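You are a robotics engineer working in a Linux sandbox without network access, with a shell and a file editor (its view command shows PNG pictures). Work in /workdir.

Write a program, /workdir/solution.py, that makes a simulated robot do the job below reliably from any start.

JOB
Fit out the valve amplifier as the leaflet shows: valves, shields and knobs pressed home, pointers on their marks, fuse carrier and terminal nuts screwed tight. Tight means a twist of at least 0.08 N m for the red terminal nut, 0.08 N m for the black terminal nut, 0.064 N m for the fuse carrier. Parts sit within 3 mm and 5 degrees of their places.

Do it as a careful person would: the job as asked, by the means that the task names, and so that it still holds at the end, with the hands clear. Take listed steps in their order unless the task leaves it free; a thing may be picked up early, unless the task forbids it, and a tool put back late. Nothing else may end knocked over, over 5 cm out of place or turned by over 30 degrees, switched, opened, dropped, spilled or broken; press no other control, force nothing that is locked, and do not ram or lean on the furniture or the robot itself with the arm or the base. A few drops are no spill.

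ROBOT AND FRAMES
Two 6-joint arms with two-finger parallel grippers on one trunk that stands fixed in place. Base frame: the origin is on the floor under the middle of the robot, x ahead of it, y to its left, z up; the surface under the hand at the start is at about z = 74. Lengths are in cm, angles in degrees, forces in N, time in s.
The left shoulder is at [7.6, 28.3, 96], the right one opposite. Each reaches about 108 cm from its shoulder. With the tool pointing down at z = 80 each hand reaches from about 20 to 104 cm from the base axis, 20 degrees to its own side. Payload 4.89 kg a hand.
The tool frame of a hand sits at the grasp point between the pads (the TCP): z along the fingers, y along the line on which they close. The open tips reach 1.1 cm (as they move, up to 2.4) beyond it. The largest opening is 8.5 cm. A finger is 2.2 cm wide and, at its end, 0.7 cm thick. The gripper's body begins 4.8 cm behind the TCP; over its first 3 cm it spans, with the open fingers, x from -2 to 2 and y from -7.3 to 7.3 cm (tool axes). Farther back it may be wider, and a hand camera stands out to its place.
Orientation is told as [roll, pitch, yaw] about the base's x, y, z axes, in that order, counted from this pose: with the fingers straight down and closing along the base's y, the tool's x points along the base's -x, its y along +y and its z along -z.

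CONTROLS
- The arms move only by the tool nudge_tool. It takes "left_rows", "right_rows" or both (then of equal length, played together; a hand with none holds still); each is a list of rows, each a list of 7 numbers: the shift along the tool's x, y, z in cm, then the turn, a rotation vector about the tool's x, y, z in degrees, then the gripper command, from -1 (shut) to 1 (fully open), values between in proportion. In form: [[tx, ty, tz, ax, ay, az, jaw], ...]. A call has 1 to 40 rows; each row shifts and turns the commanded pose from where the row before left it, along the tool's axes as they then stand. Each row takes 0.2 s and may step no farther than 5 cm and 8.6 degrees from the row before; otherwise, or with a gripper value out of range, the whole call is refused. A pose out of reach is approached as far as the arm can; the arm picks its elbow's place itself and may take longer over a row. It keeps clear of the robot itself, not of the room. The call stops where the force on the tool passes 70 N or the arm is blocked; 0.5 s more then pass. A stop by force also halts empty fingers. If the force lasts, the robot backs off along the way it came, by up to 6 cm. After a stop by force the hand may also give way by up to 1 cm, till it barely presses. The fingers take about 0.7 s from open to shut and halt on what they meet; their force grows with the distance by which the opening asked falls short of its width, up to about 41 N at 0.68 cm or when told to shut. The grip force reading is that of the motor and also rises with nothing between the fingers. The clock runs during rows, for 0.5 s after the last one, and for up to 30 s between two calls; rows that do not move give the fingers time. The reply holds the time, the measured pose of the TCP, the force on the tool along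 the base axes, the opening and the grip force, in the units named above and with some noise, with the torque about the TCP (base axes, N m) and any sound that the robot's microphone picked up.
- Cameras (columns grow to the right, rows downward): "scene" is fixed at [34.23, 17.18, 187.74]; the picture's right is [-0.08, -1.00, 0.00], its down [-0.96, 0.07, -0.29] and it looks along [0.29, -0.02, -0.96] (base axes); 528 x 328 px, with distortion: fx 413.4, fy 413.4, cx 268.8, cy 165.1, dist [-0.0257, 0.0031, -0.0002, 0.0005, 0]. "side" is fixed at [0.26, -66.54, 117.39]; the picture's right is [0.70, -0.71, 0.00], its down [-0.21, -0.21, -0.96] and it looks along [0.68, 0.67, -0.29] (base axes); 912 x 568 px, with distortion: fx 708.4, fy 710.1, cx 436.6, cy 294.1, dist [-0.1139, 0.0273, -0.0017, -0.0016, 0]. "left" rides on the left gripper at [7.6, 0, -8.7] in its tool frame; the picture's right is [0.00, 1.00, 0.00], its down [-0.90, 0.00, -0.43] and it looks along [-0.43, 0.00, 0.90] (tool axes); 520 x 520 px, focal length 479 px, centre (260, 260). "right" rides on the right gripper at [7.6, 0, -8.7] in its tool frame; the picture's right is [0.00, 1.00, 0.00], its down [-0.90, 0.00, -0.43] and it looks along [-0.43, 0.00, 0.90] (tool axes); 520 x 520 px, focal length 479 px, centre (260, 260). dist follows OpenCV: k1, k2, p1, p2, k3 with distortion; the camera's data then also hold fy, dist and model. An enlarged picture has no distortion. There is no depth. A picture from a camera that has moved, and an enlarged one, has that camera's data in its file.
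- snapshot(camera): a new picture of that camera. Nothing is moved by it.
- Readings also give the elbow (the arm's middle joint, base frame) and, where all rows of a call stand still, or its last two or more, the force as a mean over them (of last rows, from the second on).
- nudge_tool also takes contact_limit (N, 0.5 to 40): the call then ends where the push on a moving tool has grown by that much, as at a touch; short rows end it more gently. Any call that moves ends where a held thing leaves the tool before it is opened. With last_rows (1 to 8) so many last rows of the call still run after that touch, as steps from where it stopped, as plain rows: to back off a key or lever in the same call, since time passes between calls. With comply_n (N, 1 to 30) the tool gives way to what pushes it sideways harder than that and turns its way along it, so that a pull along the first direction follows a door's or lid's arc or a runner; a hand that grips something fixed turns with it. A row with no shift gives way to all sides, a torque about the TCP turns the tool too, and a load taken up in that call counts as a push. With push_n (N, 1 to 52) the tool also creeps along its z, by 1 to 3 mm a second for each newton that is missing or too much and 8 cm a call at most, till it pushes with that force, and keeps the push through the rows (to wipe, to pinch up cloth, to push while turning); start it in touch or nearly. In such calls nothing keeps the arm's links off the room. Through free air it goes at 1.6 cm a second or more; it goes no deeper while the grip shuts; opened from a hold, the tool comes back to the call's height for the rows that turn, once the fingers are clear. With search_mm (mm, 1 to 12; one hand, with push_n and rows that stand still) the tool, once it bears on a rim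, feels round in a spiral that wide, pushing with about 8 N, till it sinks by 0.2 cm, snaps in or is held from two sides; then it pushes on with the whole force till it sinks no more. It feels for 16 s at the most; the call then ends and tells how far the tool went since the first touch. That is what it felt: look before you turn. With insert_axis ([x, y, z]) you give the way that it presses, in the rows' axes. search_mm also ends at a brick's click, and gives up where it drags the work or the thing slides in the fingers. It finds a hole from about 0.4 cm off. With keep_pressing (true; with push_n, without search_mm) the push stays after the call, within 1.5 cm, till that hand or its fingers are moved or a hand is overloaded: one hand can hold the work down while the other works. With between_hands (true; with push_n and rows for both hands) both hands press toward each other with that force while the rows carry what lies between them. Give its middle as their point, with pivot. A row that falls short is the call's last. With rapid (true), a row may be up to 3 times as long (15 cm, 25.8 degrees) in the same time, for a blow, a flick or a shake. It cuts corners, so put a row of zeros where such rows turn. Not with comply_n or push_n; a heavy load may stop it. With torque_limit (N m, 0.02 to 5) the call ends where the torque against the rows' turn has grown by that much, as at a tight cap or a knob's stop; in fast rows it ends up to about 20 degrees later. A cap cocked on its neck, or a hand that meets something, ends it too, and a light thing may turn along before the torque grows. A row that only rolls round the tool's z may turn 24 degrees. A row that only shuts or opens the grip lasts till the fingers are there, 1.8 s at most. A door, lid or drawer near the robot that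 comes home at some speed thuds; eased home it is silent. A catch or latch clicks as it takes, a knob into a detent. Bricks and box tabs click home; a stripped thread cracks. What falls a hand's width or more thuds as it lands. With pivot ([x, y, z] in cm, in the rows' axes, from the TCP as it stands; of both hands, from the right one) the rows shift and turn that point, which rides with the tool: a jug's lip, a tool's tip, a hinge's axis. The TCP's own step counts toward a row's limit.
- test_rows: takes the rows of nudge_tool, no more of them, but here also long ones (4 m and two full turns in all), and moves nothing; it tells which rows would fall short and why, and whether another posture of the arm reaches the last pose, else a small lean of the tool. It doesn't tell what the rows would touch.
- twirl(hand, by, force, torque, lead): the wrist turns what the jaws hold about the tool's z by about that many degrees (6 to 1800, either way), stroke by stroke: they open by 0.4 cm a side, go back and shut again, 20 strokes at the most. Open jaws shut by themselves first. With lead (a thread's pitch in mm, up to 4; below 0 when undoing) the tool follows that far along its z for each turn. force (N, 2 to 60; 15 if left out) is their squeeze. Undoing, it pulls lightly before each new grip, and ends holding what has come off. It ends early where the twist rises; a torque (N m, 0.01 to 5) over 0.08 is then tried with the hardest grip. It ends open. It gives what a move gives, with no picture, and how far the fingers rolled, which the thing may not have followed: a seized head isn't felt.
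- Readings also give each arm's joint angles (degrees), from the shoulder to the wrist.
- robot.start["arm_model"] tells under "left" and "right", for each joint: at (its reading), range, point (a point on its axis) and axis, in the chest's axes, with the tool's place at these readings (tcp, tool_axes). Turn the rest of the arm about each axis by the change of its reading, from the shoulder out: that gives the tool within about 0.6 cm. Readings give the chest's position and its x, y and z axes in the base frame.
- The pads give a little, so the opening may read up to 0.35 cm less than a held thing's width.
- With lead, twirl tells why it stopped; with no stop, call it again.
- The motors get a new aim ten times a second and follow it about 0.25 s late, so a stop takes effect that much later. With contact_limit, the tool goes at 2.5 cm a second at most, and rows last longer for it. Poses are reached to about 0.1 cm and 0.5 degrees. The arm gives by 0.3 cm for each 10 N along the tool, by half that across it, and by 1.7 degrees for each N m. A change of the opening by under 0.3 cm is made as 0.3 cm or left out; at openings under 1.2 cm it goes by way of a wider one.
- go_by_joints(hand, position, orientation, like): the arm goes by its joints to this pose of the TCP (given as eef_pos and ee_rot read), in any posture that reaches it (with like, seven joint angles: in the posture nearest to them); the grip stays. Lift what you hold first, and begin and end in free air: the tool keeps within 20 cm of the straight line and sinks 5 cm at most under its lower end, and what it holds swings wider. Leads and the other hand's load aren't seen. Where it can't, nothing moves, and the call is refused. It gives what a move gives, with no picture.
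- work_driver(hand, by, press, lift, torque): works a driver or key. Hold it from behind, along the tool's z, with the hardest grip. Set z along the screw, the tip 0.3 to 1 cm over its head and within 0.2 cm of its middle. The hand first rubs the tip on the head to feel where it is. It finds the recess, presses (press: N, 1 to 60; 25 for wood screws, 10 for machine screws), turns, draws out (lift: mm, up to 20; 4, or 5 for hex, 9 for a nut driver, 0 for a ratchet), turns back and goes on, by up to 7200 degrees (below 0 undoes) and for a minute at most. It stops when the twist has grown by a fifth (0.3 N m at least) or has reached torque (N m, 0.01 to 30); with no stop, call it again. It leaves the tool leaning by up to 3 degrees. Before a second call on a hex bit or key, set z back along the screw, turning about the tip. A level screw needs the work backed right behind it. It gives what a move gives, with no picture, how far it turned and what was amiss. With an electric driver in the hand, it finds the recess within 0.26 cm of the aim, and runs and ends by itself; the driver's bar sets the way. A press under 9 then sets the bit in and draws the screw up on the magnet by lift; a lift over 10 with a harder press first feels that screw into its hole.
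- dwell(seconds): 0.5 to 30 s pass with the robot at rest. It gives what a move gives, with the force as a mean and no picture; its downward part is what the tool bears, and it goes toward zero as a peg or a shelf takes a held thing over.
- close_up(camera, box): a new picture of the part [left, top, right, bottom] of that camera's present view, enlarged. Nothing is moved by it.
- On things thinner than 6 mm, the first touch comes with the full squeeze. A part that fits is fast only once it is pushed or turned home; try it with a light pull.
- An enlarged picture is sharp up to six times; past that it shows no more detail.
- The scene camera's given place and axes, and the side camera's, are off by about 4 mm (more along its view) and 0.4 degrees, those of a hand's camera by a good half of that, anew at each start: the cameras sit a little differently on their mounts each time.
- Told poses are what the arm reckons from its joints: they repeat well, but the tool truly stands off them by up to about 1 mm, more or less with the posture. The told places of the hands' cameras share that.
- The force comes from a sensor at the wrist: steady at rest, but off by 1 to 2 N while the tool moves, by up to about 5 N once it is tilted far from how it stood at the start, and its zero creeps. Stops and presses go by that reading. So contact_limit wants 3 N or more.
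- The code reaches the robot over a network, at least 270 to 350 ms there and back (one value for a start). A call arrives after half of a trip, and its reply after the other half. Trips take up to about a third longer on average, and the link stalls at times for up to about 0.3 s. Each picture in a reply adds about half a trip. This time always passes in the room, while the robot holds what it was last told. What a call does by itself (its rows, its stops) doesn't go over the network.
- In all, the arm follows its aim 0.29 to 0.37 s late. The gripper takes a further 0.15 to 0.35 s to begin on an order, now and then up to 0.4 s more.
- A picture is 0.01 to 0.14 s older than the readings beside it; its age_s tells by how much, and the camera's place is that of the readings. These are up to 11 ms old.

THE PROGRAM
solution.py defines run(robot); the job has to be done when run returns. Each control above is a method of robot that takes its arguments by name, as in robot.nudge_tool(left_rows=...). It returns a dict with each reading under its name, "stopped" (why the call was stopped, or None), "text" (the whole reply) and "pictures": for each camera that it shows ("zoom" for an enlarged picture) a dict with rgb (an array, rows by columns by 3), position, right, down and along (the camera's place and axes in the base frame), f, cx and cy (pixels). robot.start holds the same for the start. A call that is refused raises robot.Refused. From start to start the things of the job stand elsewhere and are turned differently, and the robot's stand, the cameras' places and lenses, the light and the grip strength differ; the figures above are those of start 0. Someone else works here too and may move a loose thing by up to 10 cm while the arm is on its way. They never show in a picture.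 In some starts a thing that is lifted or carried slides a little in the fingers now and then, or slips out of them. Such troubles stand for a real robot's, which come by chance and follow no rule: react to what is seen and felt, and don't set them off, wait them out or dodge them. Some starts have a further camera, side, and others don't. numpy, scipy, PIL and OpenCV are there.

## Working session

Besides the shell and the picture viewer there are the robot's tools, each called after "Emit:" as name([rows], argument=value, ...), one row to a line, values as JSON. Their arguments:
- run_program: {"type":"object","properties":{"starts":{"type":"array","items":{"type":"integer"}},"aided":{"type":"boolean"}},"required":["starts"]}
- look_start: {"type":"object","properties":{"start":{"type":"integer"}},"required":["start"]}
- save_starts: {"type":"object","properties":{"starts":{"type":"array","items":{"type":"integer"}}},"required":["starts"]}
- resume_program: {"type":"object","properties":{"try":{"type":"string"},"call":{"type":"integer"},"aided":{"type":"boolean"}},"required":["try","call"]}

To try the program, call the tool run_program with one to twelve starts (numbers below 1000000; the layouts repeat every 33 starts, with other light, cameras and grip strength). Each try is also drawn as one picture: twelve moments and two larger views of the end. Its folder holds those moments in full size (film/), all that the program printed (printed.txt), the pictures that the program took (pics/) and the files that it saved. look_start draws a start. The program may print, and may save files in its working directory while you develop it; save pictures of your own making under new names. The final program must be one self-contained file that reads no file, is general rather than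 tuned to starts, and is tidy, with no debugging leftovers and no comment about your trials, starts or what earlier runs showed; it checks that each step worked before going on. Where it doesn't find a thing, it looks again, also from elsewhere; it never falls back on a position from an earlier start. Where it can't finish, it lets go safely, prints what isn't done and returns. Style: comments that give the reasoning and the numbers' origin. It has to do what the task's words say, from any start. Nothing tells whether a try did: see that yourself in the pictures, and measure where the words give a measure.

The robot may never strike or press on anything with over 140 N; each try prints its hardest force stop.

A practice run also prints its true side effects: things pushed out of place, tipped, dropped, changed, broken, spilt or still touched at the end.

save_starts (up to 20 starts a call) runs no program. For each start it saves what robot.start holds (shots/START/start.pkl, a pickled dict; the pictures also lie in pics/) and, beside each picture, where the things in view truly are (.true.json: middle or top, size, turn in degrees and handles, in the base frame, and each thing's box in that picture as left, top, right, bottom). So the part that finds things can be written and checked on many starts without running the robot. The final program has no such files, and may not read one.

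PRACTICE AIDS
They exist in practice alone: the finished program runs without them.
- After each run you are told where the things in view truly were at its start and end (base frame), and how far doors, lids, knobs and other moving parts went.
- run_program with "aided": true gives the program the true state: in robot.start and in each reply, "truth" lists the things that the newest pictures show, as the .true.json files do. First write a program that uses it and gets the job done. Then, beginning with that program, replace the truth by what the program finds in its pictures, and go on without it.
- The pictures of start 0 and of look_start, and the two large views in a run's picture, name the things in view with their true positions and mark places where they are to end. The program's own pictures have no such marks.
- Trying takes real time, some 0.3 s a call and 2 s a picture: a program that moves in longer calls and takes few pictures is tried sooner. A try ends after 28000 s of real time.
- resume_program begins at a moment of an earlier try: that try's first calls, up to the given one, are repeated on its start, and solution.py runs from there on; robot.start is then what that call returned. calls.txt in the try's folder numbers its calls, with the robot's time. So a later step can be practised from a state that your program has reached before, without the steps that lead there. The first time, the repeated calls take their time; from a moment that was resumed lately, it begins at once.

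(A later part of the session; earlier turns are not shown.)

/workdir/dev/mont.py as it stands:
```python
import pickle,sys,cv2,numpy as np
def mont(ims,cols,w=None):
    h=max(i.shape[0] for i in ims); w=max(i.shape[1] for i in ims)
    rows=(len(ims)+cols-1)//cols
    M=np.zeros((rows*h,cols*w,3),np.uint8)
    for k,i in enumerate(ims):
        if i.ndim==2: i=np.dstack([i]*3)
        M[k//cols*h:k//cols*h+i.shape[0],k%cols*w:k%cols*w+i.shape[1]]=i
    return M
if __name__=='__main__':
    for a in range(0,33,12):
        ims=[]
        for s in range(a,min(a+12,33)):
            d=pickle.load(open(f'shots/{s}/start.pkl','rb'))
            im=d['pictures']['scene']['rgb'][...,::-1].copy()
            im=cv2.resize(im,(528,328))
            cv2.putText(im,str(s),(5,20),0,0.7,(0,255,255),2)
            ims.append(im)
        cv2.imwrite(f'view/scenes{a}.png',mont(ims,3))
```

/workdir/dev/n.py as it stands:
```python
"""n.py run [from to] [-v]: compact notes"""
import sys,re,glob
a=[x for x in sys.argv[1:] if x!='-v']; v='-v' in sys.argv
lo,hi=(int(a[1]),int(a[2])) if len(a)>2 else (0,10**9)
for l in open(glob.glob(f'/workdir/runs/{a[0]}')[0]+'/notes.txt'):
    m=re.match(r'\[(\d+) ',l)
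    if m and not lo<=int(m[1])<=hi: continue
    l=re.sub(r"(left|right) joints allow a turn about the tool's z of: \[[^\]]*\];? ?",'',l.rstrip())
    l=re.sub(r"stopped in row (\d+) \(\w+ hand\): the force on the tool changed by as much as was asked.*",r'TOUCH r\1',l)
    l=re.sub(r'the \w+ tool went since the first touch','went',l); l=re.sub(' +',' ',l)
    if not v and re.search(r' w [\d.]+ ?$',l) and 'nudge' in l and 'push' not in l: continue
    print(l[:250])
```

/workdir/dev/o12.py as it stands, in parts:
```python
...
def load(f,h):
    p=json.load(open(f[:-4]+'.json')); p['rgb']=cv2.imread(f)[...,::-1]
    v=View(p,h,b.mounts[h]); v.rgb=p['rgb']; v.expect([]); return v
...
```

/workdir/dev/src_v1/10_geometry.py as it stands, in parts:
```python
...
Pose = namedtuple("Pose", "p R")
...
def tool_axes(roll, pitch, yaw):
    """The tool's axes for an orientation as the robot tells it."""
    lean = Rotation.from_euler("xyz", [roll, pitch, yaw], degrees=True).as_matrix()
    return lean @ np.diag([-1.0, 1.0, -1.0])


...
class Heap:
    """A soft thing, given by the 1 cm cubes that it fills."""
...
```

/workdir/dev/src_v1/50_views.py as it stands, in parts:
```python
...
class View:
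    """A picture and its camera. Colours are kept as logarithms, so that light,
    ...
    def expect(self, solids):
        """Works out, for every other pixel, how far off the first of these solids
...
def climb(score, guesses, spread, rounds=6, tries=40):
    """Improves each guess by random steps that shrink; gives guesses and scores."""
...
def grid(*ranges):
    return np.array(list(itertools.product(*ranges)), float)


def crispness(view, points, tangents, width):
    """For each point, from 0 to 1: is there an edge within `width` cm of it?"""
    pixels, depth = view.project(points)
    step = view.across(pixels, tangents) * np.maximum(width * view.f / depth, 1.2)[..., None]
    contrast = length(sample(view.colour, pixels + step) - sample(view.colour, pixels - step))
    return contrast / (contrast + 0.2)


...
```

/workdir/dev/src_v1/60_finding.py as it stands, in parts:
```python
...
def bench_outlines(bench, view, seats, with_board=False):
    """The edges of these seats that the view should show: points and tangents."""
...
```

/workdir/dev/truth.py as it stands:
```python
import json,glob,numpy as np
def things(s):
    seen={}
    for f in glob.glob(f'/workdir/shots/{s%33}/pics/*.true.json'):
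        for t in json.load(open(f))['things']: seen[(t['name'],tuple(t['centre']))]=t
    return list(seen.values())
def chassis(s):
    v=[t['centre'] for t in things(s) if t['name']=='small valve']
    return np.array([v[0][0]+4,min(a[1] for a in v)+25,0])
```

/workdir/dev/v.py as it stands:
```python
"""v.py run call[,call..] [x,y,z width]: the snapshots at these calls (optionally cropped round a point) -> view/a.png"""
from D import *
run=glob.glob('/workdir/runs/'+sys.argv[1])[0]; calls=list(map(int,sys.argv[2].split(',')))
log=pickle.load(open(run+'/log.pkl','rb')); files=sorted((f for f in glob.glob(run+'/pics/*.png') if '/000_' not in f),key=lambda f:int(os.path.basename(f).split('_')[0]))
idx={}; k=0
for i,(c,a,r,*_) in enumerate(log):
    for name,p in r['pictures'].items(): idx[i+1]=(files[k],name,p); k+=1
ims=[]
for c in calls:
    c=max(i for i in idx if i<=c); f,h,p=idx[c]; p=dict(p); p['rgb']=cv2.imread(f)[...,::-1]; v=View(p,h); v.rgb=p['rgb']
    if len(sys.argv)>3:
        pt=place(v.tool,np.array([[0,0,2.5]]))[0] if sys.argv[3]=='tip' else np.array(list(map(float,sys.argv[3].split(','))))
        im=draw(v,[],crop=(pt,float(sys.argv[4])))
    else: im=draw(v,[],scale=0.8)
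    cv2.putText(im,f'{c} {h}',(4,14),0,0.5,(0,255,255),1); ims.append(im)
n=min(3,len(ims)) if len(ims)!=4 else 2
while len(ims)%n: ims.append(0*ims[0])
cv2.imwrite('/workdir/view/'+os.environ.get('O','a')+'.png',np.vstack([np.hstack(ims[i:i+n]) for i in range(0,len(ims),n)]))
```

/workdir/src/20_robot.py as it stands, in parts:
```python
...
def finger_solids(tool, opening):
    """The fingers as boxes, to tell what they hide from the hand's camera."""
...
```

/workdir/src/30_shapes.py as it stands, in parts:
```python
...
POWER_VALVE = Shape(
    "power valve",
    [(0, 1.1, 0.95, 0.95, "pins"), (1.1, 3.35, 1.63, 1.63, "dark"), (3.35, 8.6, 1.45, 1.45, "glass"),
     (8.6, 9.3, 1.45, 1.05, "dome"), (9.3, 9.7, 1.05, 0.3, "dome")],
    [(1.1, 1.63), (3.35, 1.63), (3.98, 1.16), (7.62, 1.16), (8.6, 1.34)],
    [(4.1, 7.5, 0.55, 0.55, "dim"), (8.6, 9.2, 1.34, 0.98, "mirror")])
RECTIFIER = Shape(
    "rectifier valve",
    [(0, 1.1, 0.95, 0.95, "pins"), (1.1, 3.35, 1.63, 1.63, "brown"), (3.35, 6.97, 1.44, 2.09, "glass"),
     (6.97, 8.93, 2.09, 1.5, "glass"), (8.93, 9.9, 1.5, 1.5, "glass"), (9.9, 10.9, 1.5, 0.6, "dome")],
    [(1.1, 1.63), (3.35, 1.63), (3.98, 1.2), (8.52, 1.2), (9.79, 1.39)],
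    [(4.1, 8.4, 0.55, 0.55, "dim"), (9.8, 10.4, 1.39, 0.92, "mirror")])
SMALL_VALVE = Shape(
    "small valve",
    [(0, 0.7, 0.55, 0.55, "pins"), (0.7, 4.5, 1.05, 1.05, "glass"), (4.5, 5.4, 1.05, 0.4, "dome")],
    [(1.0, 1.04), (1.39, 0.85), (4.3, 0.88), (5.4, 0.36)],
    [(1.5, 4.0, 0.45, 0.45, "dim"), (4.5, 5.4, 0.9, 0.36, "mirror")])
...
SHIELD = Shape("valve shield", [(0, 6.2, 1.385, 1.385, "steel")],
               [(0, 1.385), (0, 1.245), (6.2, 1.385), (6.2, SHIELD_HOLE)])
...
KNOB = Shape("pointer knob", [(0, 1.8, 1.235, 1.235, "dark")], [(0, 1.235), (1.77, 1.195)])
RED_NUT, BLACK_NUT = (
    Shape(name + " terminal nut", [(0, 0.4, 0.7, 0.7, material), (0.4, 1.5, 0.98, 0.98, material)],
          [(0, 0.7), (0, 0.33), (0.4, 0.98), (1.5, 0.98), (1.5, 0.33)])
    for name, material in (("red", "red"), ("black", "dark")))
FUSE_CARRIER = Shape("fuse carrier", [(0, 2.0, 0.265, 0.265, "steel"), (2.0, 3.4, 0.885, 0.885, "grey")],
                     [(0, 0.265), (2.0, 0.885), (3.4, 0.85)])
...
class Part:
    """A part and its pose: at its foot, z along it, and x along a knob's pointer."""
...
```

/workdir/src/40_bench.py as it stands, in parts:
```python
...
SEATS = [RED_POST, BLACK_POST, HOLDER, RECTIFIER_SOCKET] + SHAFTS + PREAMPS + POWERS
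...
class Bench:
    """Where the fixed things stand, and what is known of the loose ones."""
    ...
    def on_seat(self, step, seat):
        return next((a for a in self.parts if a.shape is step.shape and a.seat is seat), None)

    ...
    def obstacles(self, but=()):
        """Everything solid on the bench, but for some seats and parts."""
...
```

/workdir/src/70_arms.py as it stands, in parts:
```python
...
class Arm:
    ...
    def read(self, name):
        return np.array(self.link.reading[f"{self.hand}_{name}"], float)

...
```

```bash
cd /workdir; python dev/n.py 015_start34 0 330 | cut -c1-210 | head -150
```

```text
[0 t0] board 0.68
[38 t73] calibrate 0.75 [83.02 7.88 73.98] yaw -0.11
[38 t73] leaflet 0.78 [15.05 0.14 -0. ]
[38 t73] find_parts 15 of 15
[38 t73] == 0 red terminal nut -> red post
[43 t101] measured(2) 0.71 red terminal nut [61.12 16.83 74.91] ax[-1. -0.05 -0.02] moved 0.10 mark 0.50
[43 t101] plan right slant 45 lean 46 cost 1.4 w 1.96/3.06 straight True
[46 t114] confirm [-0.15 0.07 -0. ] 1.3 merit 0.60
[48 t120] take w 1.83 off 0.03 -0.00
[52 t130] in_hand foot [-0.2 -0.04 2.93] d [-0.27 -0.04 0.5 ] turn [-0.1 5.3 0.1] edges 0.77
[54 t132] in_hand foot [-0.21 -0.04 2.95] d [-0.02 0. 0.02] turn [-0.1 0. 0.1] edges 0.77
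[55 t136] . nudge r [89.77 -1.49 83.74] F [-2.1 -0.1 0.2] w 1.83 TOUCH r13
[56 t146] . nudge r {'push_n': 7} [89.87 -2.07 82.36] F [-2.5 -0.9 0.4] w 1.83 went: [0.11, -0.56, -1.37]; stopped in row 8 (right hand): it sank and bears again, or is held from two sides; the commanded pose i
[59 t151] on_seat(1) None
[62 t163] on_seat(2) None
[64 t167] on_seat(3) None
[70 t177] find_parts 1 of 1 red terminal nut [89.94 -1.73 80.91] ax[-0.03 -1. 0.05]
[75 t196] measured(2) 0.70 red terminal nut [89.77 -1.54 80.94] ax[-0.01 -1. -0.02] moved 0.25 mark 0.50
[75 t196] plan right slant 45 lean 46 cost 1.3 w 1.96/3.06 straight True
[77 t200] confirm [ 0.02 -0.07 0. ] 0.5 merit 0.52
[79 t206] take w 1.83 off -0.03 -0.00
[83 t216] in_hand foot [-0.12 -0.01 3.01] d [-0.27 -0.01 0.55] turn [-0.2 5.8 0.2] edges 0.76
[85 t218] in_hand foot [-0.14 0. 3.04] d [-0.02 0.01 0.02] turn [-0.1 0. 0.1] edges 0.77
[86 t222] . nudge r [89.84 -1.47 83.84] F [-2.7 -0.6 0.1] w 1.83 TOUCH r13
[87 t232] . nudge r {'push_n': 7} [89.76 -2.09 82.43] F [-2. -0.6 0.4] w 1.83 went: [-0.08, -0.61, -1.41]; stopped in row 8 (right hand): it sank and bears again, or is held from two sides; the commanded pose i
[90 t236] on_seat(1) None
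[93 t248] on_seat(2) None
[95 t252] on_seat(3) None
[101 t262] find_parts 1 of 1 red terminal nut [89.7 -1.66 80.88] ax[ 0.03 -1. 0.02]
[106 t281] measured(2) 0.70 red terminal nut [89.55 -1.53 80.95] ax[-0.01 -1. -0.01] moved 0.21 mark 0.50
[106 t281] plan right slant 45 lean 46 cost 1.3 w 1.96/3.06 straight True
[108 t285] confirm [ 0.02 -0.05 -0. ] 0.7 merit 0.50
[110 t292] take w 1.83 off 0.04 0.01
[114 t301] in_hand foot [-0.31 -0.03 3.27] d [-0.41 -0.03 0.78] turn [-0.1 5.8 0.1] edges 0.74
[116 t304] in_hand foot [-0.31 -0.02 3.28] d [-0. 0.01 0. ] turn [-0.1 0.1 0.1] edges 0.73
[117 t308] . nudge r [89.82 -1.79 83.82] F [-2.2 -0.7 0. ] w 1.83 TOUCH r13
[118 t316] . nudge r {'push_n': 7} [89.68 -2.18 82.41] F [-2.4 -0.7 0.5] w 1.83 went: [-0.16, -0.39, -1.4]; stopped in row 8 (right hand): it sank and bears again, or is held from two sides; the commanded pose 
[121 t320] on_seat(1) None
[124 t332] on_seat(2) None
[126 t336] on_seat(3) None
[132 t346] find_parts 1 of 1 red terminal nut [89.69 -1.75 80.87] ax[-0.1 -0.99 0.05]
[137 t365] measured(2) 0.68 red terminal nut [89.54 -1.6 80.95] ax[-0.11 -0.99 -0.01] moved 0.22 mark 0.50
[137 t365] plan right slant 45 lean 45 cost 1.3 w 1.96/3.06 straight True
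[139 t369] confirm [ 0.01 -0.08 -0. ] 0.8 merit 0.52
[141 t375] take w 1.83 off 0.01 0.01
[145 t385] in_hand foot [-0.14 -0.03 3.16] d [-0.3 -0.03 0.63] turn [-0.1 6. 0.1] edges 0.77
[147 t388] in_hand foot [-0.14 -0.05 3.16] d [ 0. -0.03 -0. ] turn [-0. -0. 0.] edges 0.75
[148 t392] . nudge r [89.84 -1.55 83.92] F [-2.3 -0.8 0.1] w 1.83 TOUCH r14
[149 t402] . nudge r {'push_n': 7} [89.71 -2.18 82.48] F [-1.8 -0.6 0. ] w 1.83 went: [-0.13, -0.59, -1.43]; stopped in row 8 (right hand): it sank and bears again, or is held from two sides; the commanded pose
[152 t405] on_seat(1) None
[155 t417] on_seat(2) None
[157 t421] on_seat(3) None
[163 t433] find_parts 1 of 1 red terminal nut [89.74 -1.78 80.89] ax[-0.1 -0.99 0.04]
[168 t453] measured(2) 0.68 red terminal nut [89.6 -1.62 80.94] ax[-0.11 -0.99 -0.01] moved 0.22 mark 0.50
[168 t453] plan right slant 45 lean 45 cost 1.3 w 1.96/3.06 straight True
[170 t457] confirm [ 0. -0.05 -0. ] 1.0 merit 0.51
[172 t463] take w 1.83 off 0.05 0.00
[176 t473] in_hand foot [-0.05 -0.06 2.98] d [-0.15 -0.06 0.39] turn [-0.1 6.1 0.1] edges 0.79
[178 t475] in_hand foot [-0.06 -0.07 3.01] d [-0.02 -0. 0.02] turn [-0.1 0.1 0.1] edges 0.75
[179 t479] . nudge r [89.77 -1.45 83.87] F [-2.1 -0.5 -0.1] w 1.83 TOUCH r14
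[180 t490] . nudge r {'push_n': 7} [89.78 -2.23 82.42] F [-2.5 -0.2 0. ] w 1.83 went: [0.02, -0.77, -1.44]; stopped in row 8 (right hand): it sank and bears again, or is held from two sides; the commanded pose 
[183 t493] on_seat(1) None
[186 t506] on_seat(2) None
[188 t509] on_seat(3) None
[194 t520] find_parts 1 of 1 red terminal nut [89.79 -1.73 80.87] ax[ 0.08 -1. 0.04]
[199 t539] measured(2) 0.69 red terminal nut [89.66 -1.59 80.94] ax[ 0.04 -1. -0.01] moved 0.21 mark 0.50
[199 t539] plan right slant 45 lean 46 cost 1.3 w 1.96/3.06 straight True
[201 t543] confirm [ 0.02 -0.06 0. ] 0.7 merit 0.50
[203 t549] take w 1.83 off 0.02 0.00
[207 t559] in_hand foot [-0.04 -0.06 3.05] d [-0.2 -0.06 0.51] turn [-0.1 6.2 0.1] edges 0.77
[209 t561] in_hand foot [-0.05 -0.05 3.06] d [-0.01 0.01 0.02] turn [-0.1 0. 0.1] edges 0.77
[210 t566] . nudge r [89.8 -1.48 83.93] F [-2.3 -1. 0.1] w 1.83 TOUCH r13
[211 t576] . nudge r {'push_n': 7} [89.82 -2.13 82.49] F [-2.1 -0.8 0. ] w 1.83 went: [0.05, -0.65, -1.42]; stopped in row 8 (right hand): it sank and bears again, or is held from two sides; the commanded pose 
[214 t580] on_seat(1) None
[217 t592] on_seat(2) None
[219 t595] on_seat(3) None
[225 t606] find_parts 1 of 1 red terminal nut [89.9 -1.69 80.89] ax[ 0.05 -1. -0.02]
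[230 t621] measured(2) 0.62 red terminal nut [89.81 -1.54 80.89] ax[-0. -1. -0.01] moved 0.18 mark 0.50
[230 t621] plan right slant 45 lean 46 cost 1.4 w 1.96/3.06 straight True
[232 t629] confirm [-0.04 -0.1 0. ] 0.3 merit 0.52
[234 t635] take w 1.83 off 0.00 -0.00
[238 t645] in_hand foot [-0.22 -0.03 3.22] d [-0.35 -0.03 0.69] turn [-0.1 5.6 0.1] edges 0.76
[240 t647] in_hand foot [-0.22 -0.05 3.22] d [ 0.01 -0.02 -0.01] turn [-0. 0. 0.] edges 0.72
[241 t651] . nudge r [89.78 -1.62 83.88] F [-2.3 -0.5 0.5] w 1.83 TOUCH r13
[242 t660] . nudge r {'push_n': 7} [89.93 -1.89 83.42] F [-1.6 -1. 0.3] w 1.83 went: [0.14, -0.25, -0.47]; stopped in row 8 (right hand): it sank and bears again, or is held from two sides; the commanded pose i
[245 t663] on_seat(1) None
[248 t675] on_seat(2) None
[250 t679] on_seat(3) None
[256 t690] find_parts 1 of 1 red terminal nut [89.75 -2.9 80.83] ax[-0. -0.05 -1. ]
[261 t704] measured(2) 0.68 red terminal nut [89.66 -2.74 80.72] ax[ 0.01 -0.01 -1. ] moved 0.22 mark 0.50
[261 t704] plan right slant 120 lean 59 cost 8.8 w 1.96/2.16 straight False
[263 t714] confirm [-0.01 -0.03 -0. ] 0.1 merit 0.73
[265 t720] take w 2.01 off -0.04 -0.00
[269 t734] . nudge r [48.25 -1.58 76.79] F [-0.9 -1.1 0.2] w 2.01 TOUCH r9
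[271 t738] TROUBLE the red terminal nut is not on the red post
[271 t738] SKIPPED
[271 t738] == 1 black terminal nut -> black post
[276 t751] measured(2) 0.56 black terminal nut [60.7 22.76 74.69] ax[-0. -0. 1.] moved 0.05 mark 0.50
[276 t751] plan right slant 15 lean 15 cost 0.6 w 1.96/3.06 straight True
[279 t763] confirm [-0.17 0.13 -0. ] 0.1 merit 0.64
[281 t770] take w 1.92 off 0.04 -0.01
[285 t778] in_hand foot [ 0.18 -0.03 3.25] d [-0.08 -0.03 0.05] turn [ 0.1 0.2 -0. ] edges 0.78
[286 t782] . nudge r [90.03 -5.72 85.31] F [-0.7 -1. 0.4] w 1.92 TOUCH r15
[287 t787] . nudge r {'push_n': 7} [89.95 -5.58 84.53] F [-0.4 -0.5 0.9] w 1.92 went: [-0.08, 0.15, -0.78]; stopped in row 8 (right hand): it sank and bears again, or is held from two sides; the commanded pose 
[290 t790] on_seat(1) [-0.01 0.04 0.5 ] tilt 0.5 yaw -0.1 edges 0.76
[295 t870] . twirl r {'by': 1800} [89.71 -5. 84.19] F [ 0.3 -0.9 -0.1] w 2.97 fingers rolled: 1070.0; strokes: 7
[296 t934] . twirl r {'by': 1800} [89.83 -5.01 83.92] F [ 0.2 -1. -0.2] w 3.03 fingers rolled: 900.0; strokes: 6
[297 t960] . twirl r {'by': 1800} [89.76 -4.99 83.85] F [ 0. -0.5 -0.2] w 2.97 fingers rolled: 126.0; strokes: 3; stopped: the twist at the wrist rose to the torque asked for
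[298 t973] . twirl r {'by': 1800} [89.76 -4.98 83.85] F [ 0.1 -1. -0.1] w 2.85 fingers rolled: 0.0; strokes: 2; stopped: the twist at the wrist rose to the torque asked for
[300 t975] on_seat(1) [-0.01 0. -0.04] tilt 0.2 yaw -0.1 edges 0.78
[300 t975] == 2 fuse carrier -> fuse holder
[305 t991] measured(2) 0.56 fuse carrier [82.13 37.63 75.71] ax[-0.19 -0.98 -0.01] moved 0.06 mark 0.50
[305 t991] plan None straight True
[309 t1001] measured(2) 0.51 power valve [84.05 33.42 76.42] ax[ 0.14 0.99 -0.02] moved 0.09 mark 0.50
[311 t1005] confirm [ 0.02 -0.02 0. ] 0.3 merit 0.63
[313 t1011] take w 2.88 off 0.05 0.00
[317 t1024] . nudge l [49.39 13.94 77.67] F [0.7 0.5 1.7] w 2.88 TOUCH r9
[324 t1037] measured(2) 0.61 fuse carrier [82.14 37.65 75.69] ax[-0.2 -0.98 -0.01] moved 0.02 mark 0.50
[324 t1037] plan left slant 90 lean 30 cost 1.7 w 0.53/1.03 straight False
[326 t1043] confirm [-0.01 0.02 0. ] 1.3 merit 0.52
[328 t1049] take w 0.48 off -0.03 0.00
```

```bash
cd /workdir; python dev/n.py 015_start34 330 2100 | grep -E "==|TROUBLE|SKIP|on_seat|in_hand|plan|went" | cut -c1-150 | head -130
```

```text
[339 t1081] plan left slant 60 lean 30 cost 1.9 w 1.77/2.87 straight True
[348 t1107] in_hand foot [ 1.86 -0.01 3.4 ] d [ 0.01 -0.01 -0.03] turn [ 0.2 -0.3 -0.3] edges 0.71
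[350 t1125] . nudge l {'push_n': 7} [73.72 20.43 83.77] F [13.7 -6.3 13.7] w 1.71 went: [-1.52, 0.05, -0.09]
[353 t1130] on_seat(1) None
[355 t1134] on_seat(2) None
[357 t1137] on_seat(3) None
[391 t1206] TROUBLE the fuse carrier is nowhere to be seen
[393 t1208] on_seat(1) None
[395 t1212] on_seat(2) None
[397 t1216] on_seat(3) None
[574 t1629] TROUBLE the fuse carrier is nowhere to be seen
[661 t1861] TROUBLE the left camera can't get near enough to look
[661 t1861] TROUBLE the left camera can't get near enough to look
[661 t1861] TROUBLE the left camera can't get near enough to look
[661 t1861] SKIPPED
[661 t1861] == 3 pointer knob -> volume shaft
[665 t1870] plan right slant 0 lean 0 cost 0.0 w 2.47/3.57 straight True
[673 t1891] in_hand foot [ 0.03 -0.02 2.91] d [ 0.03 -0.02 0.05] turn [-0. 0.3 0. ] edges 0.88
[675 t1904] . nudge r {'push_n': 30} [76.4 -5.05 83.26] F [-4.4 -1.2 2.7] w 2.43 went: [0.0, 0.09, -0.12]; heard: snap; stopped in row 8 (right hand):
[678 t1908] on_seat(1) [ 0. 0.01 -0.02] tilt 0.1 yaw -0.2 edges 0.79
[678 t1908] == 4 pointer knob -> treble shaft
[682 t1914] plan left slant 0 lean 0 cost 0.1 w 2.47/3.57 straight True
[691 t1938] in_hand foot [ 0.08 -0.02 2.9 ] d [ 0.01 -0.02 0.01] turn [-0. 0.1 0.4] edges 0.83
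[693 t1949] . nudge l {'push_n': 30} [76.13 0.19 83.25] F [-4.7 0.1 4.1] w 2.43 went: [-0.4, -0.17, -1.21]; heard: snap; stopped in row 8 (left hand):
[696 t1953] on_seat(1) None
[698 t1956] on_seat(2) None
[700 t1961] on_seat(3) None
[705 t1975] plan left slant 0 lean 0 cost 1.0 w 2.47/3.57 straight True
[714 t2001] in_hand foot [-0.05 0.02 3.54] d [-0.01 0.02 -0. ] turn [-0.1 0.1 0.4] edges 0.70
[716 t2022] . nudge l {'push_n': 30} [76.23 0.17 85.65] F [ 3.3 -0.1 7.4] w 2.49 went: [-0.02, -0.03, 0.0]
[718 t2023] in_hand foot [-0.04 -0. 3.53] d [ 0.01 -0.02 -0.01] turn [-0.1 0.3 -0.4] edges 0.73
[720 t2045] . nudge l {'push_n': 30} [76.32 0.22 85.69] F [3.1 0.5 7.4] w 2.49 went: [0.0, -0.04, 0.01]
[722 t2046] in_hand foot [-0.03 0.02 3.54] d [0.02 0.02 0.01] turn [-0.1 0.2 -0. ] edges 0.69
[724 t2048] in_hand foot [ 0.33 -0.06 4.87] d [ 0.36 -0.08 1.33] turn [ -24.9 4.7 -150.8] edges 0.79
[726 t2054] in_hand foot [-0.48 -0.04 4.67] d [-0.81 0.01 -0.19] turn [ 40.1 -0.7 141.3] edges 0.66
[728 t2060] in_hand foot [-0.03 0.03 5.35] d [0.45 0.07 0.68] turn [ 51.5 3.2 156.1] edges 0.69
[728 t2060] TROUBLE the pointer knob has slid too far in the fingers
[736 t2082] on_seat(1) [-0.05 0.09 0.47] tilt 0.2 yaw -2.5 edges 0.53
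[744 t2102] on_seat(1) [ 0.03 -0.01 0.04] tilt 0.1 yaw 1.6 edges 0.59
[744 t2102] == 5 pointer knob -> bass shaft
[748 t2109] plan left slant 0 lean 0 cost 0.1 w 2.47/3.57 straight True
[756 t2131] in_hand foot [-0. -0.01 2.78] d [-0.01 -0.01 0.01] turn [-0. -0. 0.1] edges 0.77
[758 t2147] . nudge l {'push_n': 30} [75.83 5.68 83.24] F [ 0.8 -0.9 2.8] w 2.49 went: [-0.62, 0.01, -1.08]; stopped in row 8 (left hand): it sank and
[761 t2151] on_seat(1) None
[763 t2153] on_seat(2) None
[765 t2158] on_seat(3) None
[775 t2176] plan left slant 0 lean 0 cost 0.0 w 2.47/3.57 straight True
[783 t2194] in_hand foot [ 0.03 -0.01 2.73] d [ 0.03 -0.01 0.05] turn [ 0. 0.2 -1. ] edges 0.83
[785 t2204] . nudge l {'push_n': 30} [75.84 5.58 83.06] F [-0.4 -0.2 1.5] w 2.49 went: [-0.43, -0.04, -1.2]; heard: snap; stopped in row 8 (left hand)
[788 t2208] on_seat(1) [0.01 0.04 0.37] tilt 0.0 yaw 175.0 edges 0.62
[790 t2210] on_seat(2) [0. 0.07 0.41] tilt 0.3 yaw 177.7 edges 0.61
[792 t2214] on_seat(3) [-0.01 0.07 0.44] tilt 0.3 yaw 177.9 edges 0.46
[796 t2226] TROUBLE the hand met something on its way to the pointer knob
[799 t2230] on_seat(1) None
[801 t2234] on_seat(2) None
[803 t2238] on_seat(3) None
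[813 t2256] plan left slant 0 lean 0 cost 0.0 w 2.47/3.57 straight True
[821 t2271] in_hand foot [ 0.01 -0.01 2.72] d [ 0.02 -0.01 0.04] turn [0.1 0.2 0.1] edges 0.82
[823 t2282] . nudge l {'push_n': 30} [75.86 5.61 83.15] F [-2.1 0.6 5.2] w 2.49 went: [-0.4, -0.02, -1.09]; stopped in row 8 (left hand): it sank and 
[826 t2286] on_seat(1) [0. 0.06 0.58] tilt 0.1 yaw 169.7 edges 0.61
[828 t2288] on_seat(2) [0.02 0.07 0.5 ] tilt 0.1 yaw 179.4 edges 0.63
[830 t2292] on_seat(3) [-0.03 0.08 0.62] tilt 0.3 yaw 177.1 edges 0.49
[839 t2317] on_seat(1) None
[841 t2320] on_seat(2) None
[843 t2324] on_seat(3) None
[853 t2341] plan left slant 0 lean 0 cost 0.0 w 2.47/3.57 straight True
[861 t2363] in_hand foot [ 0.03 -0.02 2.68] d [-0. -0.02 0.03] turn [ 0. -0.1 0.3] edges 0.87
[863 t2378] . nudge l {'push_n': 30} [76.1 5.64 83.61] F [-0.3 -1.2 3.6] w 2.49 went: [-0.42, 0.16, -0.7]; stopped in row 8 (left hand): it sank and b
[866 t2382] on_seat(1) [-0.04 -0.05 1.45] tilt 0.2 yaw 1.6 edges 0.51
[874 t2402] on_seat(1) [0. 0.02 0.27] tilt 0.5 yaw 150.5 edges 0.65
[876 t2405] on_seat(2) [-0.03 -0.07 0.01] tilt 0.6 yaw 4.9 edges 0.61
[878 t2410] on_seat(3) None
[888 t2428] plan left slant 0 lean 0 cost 0.0 w 2.47/3.57 straight True
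[896 t2447] in_hand foot [ 0.01 -0.02 2.74] d [-0.01 -0.02 0.02] turn [ 0. -0.1 -0.1] edges 0.86
[898 t2458] . nudge l {'push_n': 30} [75.84 5.6 83.05] F [-3.6 0.5 4.3] w 2.49 went: [-0.44, -0.08, -1.21]; heard: snap; stopped in row 8 (left hand):
[901 t2462] on_seat(1) [0.02 0.05 0.41] tilt 0.0 yaw 179.3 edges 0.59
[903 t2464] on_seat(2) [-0. 0.03 0.78] tilt 0.2 yaw 179.8 edges 0.59
[905 t2469] on_seat(3) None
[905 t2469] TROUBLE the pointer knob is not on the bass shaft
[905 t2469] SKIPPED
[905 t2469] == 6 small valve -> left preamp socket
[909 t2477] plan left slant 0 lean 0 cost 0.0 w 2.1/3.20 straight True
[918 t2497] in_hand foot [-0.01 -0. 3.67] d [-0.02 -0. -0.03] turn [ 0.2 -1.5 0. ] edges 0.66
[920 t2518] . nudge l {'push_n': 30} [76.23 16.73 84.6 ] F [0.7 1.4 8.8] w 2.07 went: [0.01, -0.1, 0.0]
[922 t2520] in_hand foot [0.04 0.06 3.62] d [ 0.06 0.06 -0.04] turn [-0.8 0.1 -0. ] edges 0.66
[924 t2522] in_hand foot [0.01 0.09 3.57] d [-0.03 0.02 -0.05] turn [-0.3 -0.9 -0. ] edges 0.69
[926 t2543] . nudge l {'push_n': 30} [76.31 16.83 84.61] F [-1.8 -0.3 9.8] w 2.07 went: [0.0, 0.0, 0.0]
[928 t2545] in_hand foot [-0.04 0.06 3.57] d [-0.05 -0.03 0. ] turn [ 0.2 -0.6 0. ] edges 0.66
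[930 t2567] . nudge l {'push_n': 30} [76.27 16.66 84.61] F [-1.9 -0.4 9.4] w 2.07 went: [-0.03, -0.03, 0.0]
[931 t2568] TROUBLE the small valve does not find its way onto the left preamp socket
[932 t2570] TROUBLE the small valve can't be set down as it is held
[932 t2570] TROUBLE the small valve can't be set down as it is held
[932 t2570] TROUBLE the small valve can't be set down as it is held
[932 t2570] TROUBLE the small valve can't be set down as it is held
[932 t2570] TROUBLE the small valve can't be set down as it is held
[932 t2570] TROUBLE the small valve can't be set down as it is held
[932 t2570] TROUBLE the small valve can't be set down as it is held
[932 t2570] SKIPPED
[932 t2570] == 7 small valve -> right preamp socket
[937 t2585] plan right slant 0 lean 0 cost 0.0 w 2.1/3.20 straight True
[945 t2606] in_hand foot [-0.03 0.01 4. ] d [-0.05 0.01 -0.07] turn [-0.4 -1.6 -0. ] edges 0.66
[947 t2621] . nudge r {'push_n': 30} [75.56 11.5 84.26] F [-2.7 -2.8 2.8] w 2.07 went: [-0.68, 0.09, -0.7]; heard: snap; stopped in row 8 (right hand)
[950 t2625] on_seat(1) None
[953 t2637] on_seat(2) None
[955 t2640] on_seat(3) None
[979 t2688] TROUBLE the small valve is nowhere to be seen
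[979 t2688] TROUBLE the small valve can't be set down as it is held
[979 t2688] TROUBLE the small valve can't be set down as it is held
[979 t2688] TROUBLE the small valve can't be set down as it is held
[979 t2688] TROUBLE the small valve can't be set down as it is held
[979 t2688] TROUBLE the small valve can't be set down as it is held
[979 t2688] TROUBLE the small valve can't be set down as it is held
[979 t2688] SKIPPED
[979 t2688] == 8 valve shield -> left preamp socket
[983 t2697] plan left slant 30 lean 60 cost 1.2 w 2.77/3.87 straight True
[990 t2715] in_hand foot [ 1.48 -0.01 4.79] d [-0.04 -0.01 0.06] turn [-0.1 -0.7 0.1] edges 0.81
[992 t2740] . nudge l {'push_n': 30} [76.75 15.56 85.76] F [1.9 1. 6.7] w 2.76 went: [-0.02, 0.02, 0.01]
[995 t2744] on_seat(1) None
[998 t2748] on_seat(2) None
[1000 t2752] on_seat(3) None
[1005 t2767] plan left slant 60 lean 30 cost 1.5 w 2.77/3.87 straight True
[1013 t2793] in_hand foot [ 1.63 -0.02 2.61] d [ 0.07 -0.02 -0.09] turn [ 0.1 2.6 -0.2] edges 0.81
[1015 t2812] . nudge l {'push_n': 30} [75.48 15.71 84.57] F [2.1 2.4 3.8] w 2.67 went: [0.0, 0.19, -0.95]; stopped in row 8 (left hand): it sank and b
[1018 t2815] on_seat(1) [ 0.04 -0.06 2.34] tilt 0.7 yaw -0.1 edges 0.52
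[1027 t2836] on_seat(1) None
[1029 t2839] on_seat(2) None
[1031 t2843] on_seat(3) None
[1045 t2874] plan left slant 120 lean 31 cost 2.6 w 2.77/3.37 straight False
[1050 t2889] TROUBLE the hand met something on its way to the valve shield
[1058 t2905] plan right slant -105 lean 15 cost 2.7 w 2.77/3.37 straight FalseTraceback (most recent call last):
  File "/workdir/dev/n.py", line 12, in <module>
    print(l[:250])
    ~~~~~^^^^^^^^^
BrokenPipeError: [Errno 32] Broken pipe
```

```bash
cd /workdir; ls runs/015_start34 | head -20; cat runs/015_start34/printed.txt | head; python dev/n.py 015_start34 336 358 -v| cut -c1-330; grep -n "went\|since" runs/015_start34/notes.txt | sed -n 10,11p | cut -c1-500
```

```text
calls.txt
film
film.png
log.pkl
notes.txt
pics
printed.txt
solution.py
states.pkl
The amplifier is fitted out.
[339 t1081] measured(2) 0.55 fuse carrier [43.2 -9.9 74.88] ax[ 0.92 0.39 -0. ] moved 0.13 mark 0.50
[339 t1081] plan left slant 60 lean 30 cost 1.9 w 1.77/2.87 straight True
[342 t1091] confirm [ 0.03 -0.03 -0. ] 0.8 merit 0.59
[343 t1096] . nudge l [44.72 -9.31 76.94] F [-0.9 -3. -0.3] w 2.88
[344 t1098] take w 1.71 off 0.03 -0.00
[348 t1107] in_hand foot [ 1.86 -0.01 3.4 ] d [ 0.01 -0.01 -0.03] turn [ 0.2 -0.3 -0.3] edges 0.71
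[349 t1111] . nudge l [75.26 20.4 85.38] F [2.3 0.7 0.4] w 1.71 TOUCH r15
[350 t1125] . nudge l {'push_n': 7} [73.72 20.43 83.77] F [13.7 -6.3 13.7] w 1.71 went: [-1.52, 0.05, -0.09]
[353 t1130] on_seat(1) None
[355 t1134] on_seat(2) None
[357 t1137] on_seat(3) None
193:[675 t1904]     . nudge r {'push_n': 30} [76.4  -5.05 83.26] F [-4.4 -1.2  2.7] w 2.43 the right tool went since the first touch: [0.0, 0.09, -0.12]; heard: snap; stopped in row 8 (right hand): it sank and bears again, or is held from two sides; the commanded pose is now the measured one
203:[693 t1949]     . nudge l {'push_n': 30} [76.13  0.19 83.25] F [-4.7  0.1  4.1] w 2.43 the left tool went since the first touch: [-0.4, -0.17, -1.21]; heard: snap; stopped in row 8 (left hand): it sank and bears again, or is held from two sides; the commanded pose is now the measured one
```

```bash
cd /workdir; python dev/v.py 015_start34 348,353,355,357,696,761; cat dev/D.py dev/S.py | head -90
```

```text
from S import *
import pickle, time, os
from truth import things, chassis
from mont import mont
def survey(run):
    """views of a logged run, with the told tool pose and opening"""
    log=pickle.load(open(run+'/log.pkl','rb')); files=sorted(f for f in glob.glob(run+'/pics/*.png') if '/000_' not in f)
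    out=[]; rd=None; k=0; note=None
    for c,a,r,*_ in log:
        if c=='note': note=a; continue
        if 'left_eef_pos' in r and c not in('snapshot','close_up'): rd=r
        for name,p in r['pictures'].items():
            p=dict(p); p['rgb']=cv2.imread(files[k])[...,::-1]; h=a['camera']
            if h in HANDS:
                tool=Pose(np.array(rd[h+'_eef_pos']),tool_axes(*rd[h+'_ee_rot'])); o=min(rd[h+'_grip_width'],8.5)
                v=View(p,h); v.blockers=finger_solids(v.tool,o); v.opening=o; v.reply=r; v.before=rd
            else: v=View(p,h)
            v.note=note; v.rgb=p['rgb']; v.file=files[k]; out.append(v); k+=1
    return out
def startno(run): return int(run.split('start')[-1])
def start_scene(s):
    st=pickle.load(open(f'/workdir/shots/{s%33}/start.pkl','rb')); return View(st['pictures']['scene'],'scene')
def draw(view,items,scale=2,gamma=1.3,crop=None):
    im=cv2.resize((255*(view.rgb[...,::-1]/255.)**(1/gamma)).astype(np.uint8),None,fx=scale,fy=scale,interpolation=cv2.INTER_CUBIC)
    for pts,col in items:
        for u,v in (view.project(pts.reshape(-1,3))[0]+0.5)*scale-0.5:
            if abs(u)<1e4 and abs(v)<1e4: cv2.circle(im,(int(u*16),int(v*16)),12,col,-1,cv2.LINE_AA,4)
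    if crop is not None:
        c,w=crop; (u,v),d=view.project(c); h=w/2*view.f/d*scale
        M=np.array([[200/h,0,200-(u+.5)*scale*200/h],[0,200/h,200-(v+.5)*scale*200/h]]); im=cv2.warpAffine(im,M,(400,400),flags=cv2.INTER_AREA)
    return im
"""from S import *  -> everything of the present sources."""
import sys,glob
sys.path.insert(0,'/workdir/dev')
for _f in sorted(glob.glob('/workdir/src/*.py')):
    exec(compile(open(_f).read(),_f,'exec'),globals())
np.set_printoptions(precision=2,suppress=True,linewidth=200)
```

View /workdir/view/a.png

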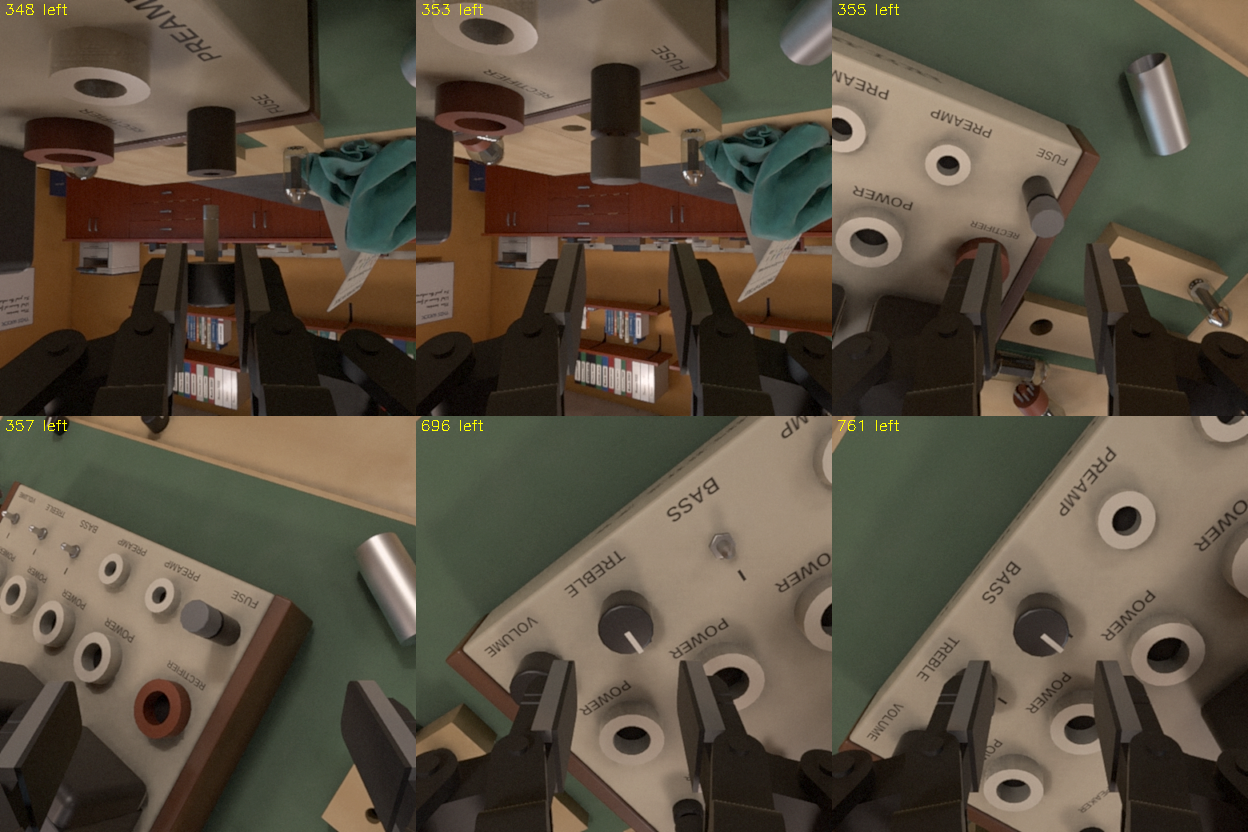

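```bash
cd /workdir; python - <<'E'
import pickle
log=pickle.load(open('runs/015_start34/log.pkl','rb'))
for i in (348,349): print(log[i][0], {k:(v if 'rows' not in k else len(v)) for k,v in log[i][1].items()}); print(log[i][2]['text'][:1500]); print()
E
```

```text
nudge_tool {'left_rows': 22, 'contact_limit': 4.5}
t: 1111.1
left_eef_pos: [75.26, 20.4, 85.38]
left_ee_rot: [0.3, -59.7, 59.6]
left_ft_force: [2.3, 0.7, 0.4]
left_torque: [-0.14, 0.29, 0.18]
left_grip_width: 1.71
left_grasp_force: 42.7
left_joint angles: [23.1, 49.7, 0.0, 85.8, 147.0, 149.0, 76.4]
left_elbow: [35.5, 28.6, 123.52]
right_eef_pos: [32.93, -57.88, 104.11]
right_ee_rot: [-0.2, 0.3, -0.2]
right_ft_force: [0.4, -0.7, -0.4]
right_torque: [0.12, 0.07, -0.01]
right_grip_width: 8.49
right_grasp_force: 0.0
right_joint angles: [-55.6, -28.9, 0.0, 126.1, 97.1, 90.4, -55.4]
right_elbow: [-4.99, -24.68, 133.21]
left joints allow a turn about the tool's z of: [250.0, -100.0]
chest position: [0.01, -0.02, 96.01]
chest axes: [[1.0, 0.0, 0.0], [0.0, 1.0, 0.0], [0.0, 0.0, 1.0]]
stopped in row 15 (left hand): the force on the tool changed by as much as was asked; the commanded pose now lies on the row's line, as far along as the tool got

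nudge_tool {'left_rows': 8, 'push_n': 7, 'insert_axis': [0.8633955506067716, -0.0026416883902473653, 0.5045207078751857], 'search_mm': 4}
t: 1125.0
left_eef_pos: [73.72, 20.43, 83.77]
left_ee_rot: [-1.0, -61.0, 60.2]
left_ft_force: [13.7, -6.3, 13.7]
left_mean force: [2.14, -0.13, 6.01]
left_torque: [0.0, 0.16, -0.09]
left_grip_width: 1.71
left_grasp_force: 43.1
left_joint angles: [23.8, 50.4, 0.0, 89.0, 152.1, 150.2, 76.0]
left_elbow: [35.7, 28.18, 123.1]
right_eef_pos: [32.92, -57.9, 104.09]
right_ee_rot: [-0.1, 0.3, -0.2]
right_ft_force: [0.2, -0.8, -0.6]
right_mean force: [0.24, -0.62, -0.24]
right_torque: [0.14, 0.04, -0.02]
right_grip_width: 8.49
right_grasp_force: 0.1
right_joint angles: [-55.6, -28.9, 0.0, 126.1, 97.1, 90.4, -55.4]
right_elbow: [-4.99, -24.68, 133.21]
left joints allow a turn about the tool's z of: [250.0, -100.0]
the left tool went since the first touch: [-1.52, 0.05, -0.09]
chest position: [-0.0, -0.04, 96.01]
chest axes: [[1.0, 0.0, 0.0001], [0.0, 1.0, 0.0003], [-0.0001, -0.0003, 1.0]]
```

```bash
cd /workdir; cat > dev/R.py <<'E'
"""helpers to rebuild what the program knew in a logged run"""
from D import *
SH={s.name:s for s in (POWER_VALVE,RECTIFIER,SMALL_VALVE,SHIELD,KNOB,RED_NUT,BLACK_NUT,FUSE_CARRIER)}
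class Run:
    def __init__(s,name):
        s.dir=glob.glob('/workdir/runs/'+name)[0]; s.log=pickle.load(open(s.dir+'/log.pkl','rb')); s.states=pickle.load(open(s.dir+'/states.pkl','rb'))
        files=sorted((f for f in glob.glob(s.dir+'/pics/*.png') if '/000_' not in f),key=lambda f:int(os.path.basename(f).split('_')[0]))
        s.pics={}; k=0
        for i,(c,a,r,*_) in enumerate(s.log):
            for n,p in r['pictures'].items(): s.pics[i+1]=(files[k],n,p); k+=1
        s.notes=open(s.dir+'/notes.txt').read().splitlines()
    def state(s,call): return max((d for d in s.states if d['call']<=call),key=lambda d:d['call'],default=s.states[0])
    def bench(s,call):
        d=s.state(call); b=Bench(Pose(*d['frame'])); seats={a.name:a for a in SEATS}
        if 'chassis' in d: b.chassis=Pose(*d['chassis'])
        b.leaflet=d['leaflet'] and Pose(*d['leaflet']); b.cloths=[Heap(b.frame,c,f) for c,f in d['cloths']]
        b.parts=[Part(SH[n],Pose(*p),seats.get(a),fast) for n,p,a,fast in d['parts']]
        return b
    def reading(s,call):
        for i in range(call-1,-1,-1):
            if 'left_eef_pos' in s.log[i][2]: return s.log[i][2]
    def view(s,call):
        f,h,p=s.pics[call]; p=dict(p); p['rgb']=cv2.imread(f)[...,::-1]; rd=s.reading(call)
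        v=View(p,h,Pose(*s.states[0]['arms'][h][0])); v.rgb=p['rgb']; v.call=call
        v.reading=Pose(np.array(rd[h+'_eef_pos']),tool_axes(*rd[h+'_ee_rot'])); v.opening=min(rd[h+'_grip_width'],8.5)
        v.blockers=finger_solids(v.tool,v.opening); return v
    def calls(s,word):
        import re
        return [(int(re.match(r'\[(\d+)',l)[1]),l) for l in s.notes if word in l and l.startswith('[')]
E
cat > dev/drift.py <<'E'
from R import *
for name in sys.argv[1:]:
    r=Run(name); out=[]
    for c,l in r.calls('on_seat(1)'):
        b=r.bench(c); v=r.view(c); v.expect(b.obstacles(but=SEATS))
        pts,tan=bench_outlines(b,v,SEATS)
        if len(pts)<60: out.append('-'); continue
        def score(g):
            sh=np.column_stack([g,0*g[:,0]]); return crispness(v,pts+sh[:,None],tan,0.1).mean(-1)
        g=grid(*[np.arange(-2,2.1,0.15)]*2); g,s=climb(score,g[np.argsort(-score(g))[:3]],(0.1,0.1))
        g=g[s.argmax()]; out.append(f'{c}:{g[0]:+.2f},{g[1]:+.2f}')
    print(name,' '.join(out[:24]))
E
cd dev; python drift.py 015_start34 015_start36 015_start37 015_start38 015_start39 015_start42 015_start43 015_start48 015_start49 015_start51 015_start52 015_start64
```

```text
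015_start34 59:-0.07,+0.19 90:-0.01,+0.03 121:-0.00,+0.04 152:-0.04,+0.16 183:-0.05,+0.13 214:-0.01,+0.05 245:-0.01,+0.01 290:+0.00,+0.07 300:-0.08,+0.07 353:-1.25,+0.37 393:-1.37,+0.27 678:-0.21,+0.40 696:-0.24,+0.37 736:-0.08,+0.35 744:-0.79,+0.29 761:-0.79,+0.26 788:-0.89,+0.10 799:-1.42,+0.48 826:-0.82,+0.14 839:-0.62,+0.31 866:-0.44,+0.35 874:-0.89,+0.06 901:-0.83,+0.07 950:-1.30,+0.13
015_start36 58:+0.08,+0.12 77:+0.13,+0.11 107:+0.13,+0.17 115:+0.09,+0.04 133:-0.07,-0.13 151:+0.11,+0.09 172:+0.11,+0.04 190:+0.03,+0.06 211:+0.09,+0.06 229:+0.22,+0.05 237:+0.07,+0.09 255:-0.07,+0.01 264:-0.04,-0.07 282:+0.19,-0.06 300:+0.16,+0.17 319:+0.12,+0.07 - 356:-0.08,+0.06
015_start37 58:+0.02,+0.01 77:+0.00,+0.04 122:+0.03,-0.01 152:-0.07,+0.05 162:-0.03,-0.00 195:+0.02,+0.04 203:+0.02,+0.00 221:-0.11,-0.00 239:+0.01,+0.01 258:+0.02,+0.02 276:+0.03,-0.02 295:-0.08,-0.00 314:-0.15,+0.10 322:-0.09,-0.03 339:-0.03,-0.01 359:+0.06,+0.03 - - - 434:-0.05,+0.05 444:+0.15,+0.09
015_start38 57:-0.01,+0.01 78:-0.05,+0.02 111:+0.15,+0.28 119:-0.02,-0.08 137:-0.09,+0.06 154:-0.07,+0.03 186:+0.01,-0.02 204:-0.01,-0.00 224:-0.06,-0.00 246:-0.03,+0.08 255:-0.00,+0.04 286:-0.06,+0.05 294:+0.05,+0.01 313:-0.09,-0.02 361:+0.09,+0.07 380:+0.01,+0.11 - 433:-0.13,+0.21
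015_start39 59:-0.02,-0.03 80:-0.06,-0.01 112:+0.02,-0.29 120:+0.02,+0.01 148:-0.01,-0.03 166:-0.05,-0.04 185:-0.07,-0.05 194:+0.05,+0.02 213:+0.05,+0.06 232:-0.03,-0.00 251:+0.06,-0.08 270:-0.06,+0.03 279:+0.06,+0.06 - - - 403:+0.02,+0.08 428:+0.43,+0.06
015_start42 60:+0.05,-0.00 81:-0.01,-0.02 115:-0.09,-0.01 123:-0.02,-0.05 154:-0.06,-0.07 162:-0.08,-0.06 181:-0.01,-0.06 289:-0.05,-0.04 307:-0.04,-0.05 326:+0.06,+0.03 345:-0.03,-0.05 363:-0.08,-0.05 382:-0.03,+0.04 - - - 455:-0.15,-0.02
015_start43 58:+0.01,+0.14 78:+0.02,+0.08 113:-0.05,+0.07 121:-0.04,+0.05 144:-0.05,+0.10 184:-0.06,-0.08 198:-0.03,+0.01 - 225:-0.00,+0.04 244:+0.04,+0.04 262:+0.01,+0.09 283:+0.03,+0.00 305:-0.03,+0.07 314:-0.02,+0.07 333:+0.06,+0.02 351:+0.01,+0.03 - - 445:+0.07,-0.13 463:+0.04,+0.02
015_start48 59:-0.06,-0.06 77:+0.02,-0.04 87:-0.06,-0.06 104:+0.03,+0.11 112:-0.05,-0.01 130:+0.01,+0.01 148:-0.04,+0.04 167:-0.03,+0.02 185:-0.01,-0.02 204:-0.02,-0.04 223:+0.04,-0.04 232:-0.02,-0.05 249:+0.02,-0.11 258:+0.03,-0.04 277:-0.02,-0.00 - 328:+0.11,-0.64 337:+0.08,-0.05 361:-0.03,-0.08 399:+0.11,+0.04 422:+0.08,+0.05 430:+0.07,-0.02 449:-0.05,+0.14
015_start49 59:-0.03,-0.00 80:-0.01,+0.03 131:+0.03,+0.01 140:-0.00,-0.05 158:-0.00,+0.02 166:-0.05,-0.03 184:-0.02,-0.04 202:+0.02,-0.05 221:-0.04,-0.00 239:+0.04,-0.13 272:+0.06,-0.11 281:+0.04,+0.01 299:+0.01,-0.22 - - - 389:-0.19,-0.12
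015_start51 59:-0.01,+0.03 80:-0.08,+0.06 124:-0.06,-0.05 144:-0.02,-0.04 163:+0.04,-0.03 196:+0.05,+0.01 215:-0.01,+0.06 233:+0.07,+0.05 251:+0.12,+0.01 285:+0.09,-0.22 294:-0.01,-0.08 1097:+0.05,-0.10 1115:+0.13,+0.15 1134:+0.13,+0.18 1152:+0.09,+0.08
015_start52 59:-0.03,+0.01 80:-0.07,-0.02 97:+0.14,-0.01 105:+0.04,+0.04 123:-0.06,-0.03 141:+0.06,+0.01 149:+0.01,+0.03 168:+0.08,-0.02 186:+0.04,+0.04 205:-0.05,-0.00 224:+0.16,-0.09 243:-0.13,+0.03 253:+0.08,+0.04 270:+0.17,-0.02 - 307:+0.22,+0.03 317:+0.07,-0.03 334:-0.09,+0.18 343:+0.09,+0.02 375:+0.23,+0.10 385:+0.11,+0.08
015_start64 59:-0.05,+0.05 80:-0.06,+0.02 97:+0.21,+0.13 105:+0.06,-0.05 125:+0.05,+0.00 143:+0.10,-0.03 162:+0.05,+0.01 171:-0.02,-0.00 190:+0.08,-0.02 209:-0.00,+0.05 231:+0.11,+0.03 241:-0.02,+0.02 258:-0.08,-0.10 277:-0.04,-0.18 - - 436:+0.23,+0.12 455:+0.18,+0.20 488:+0.14,+0.05
```

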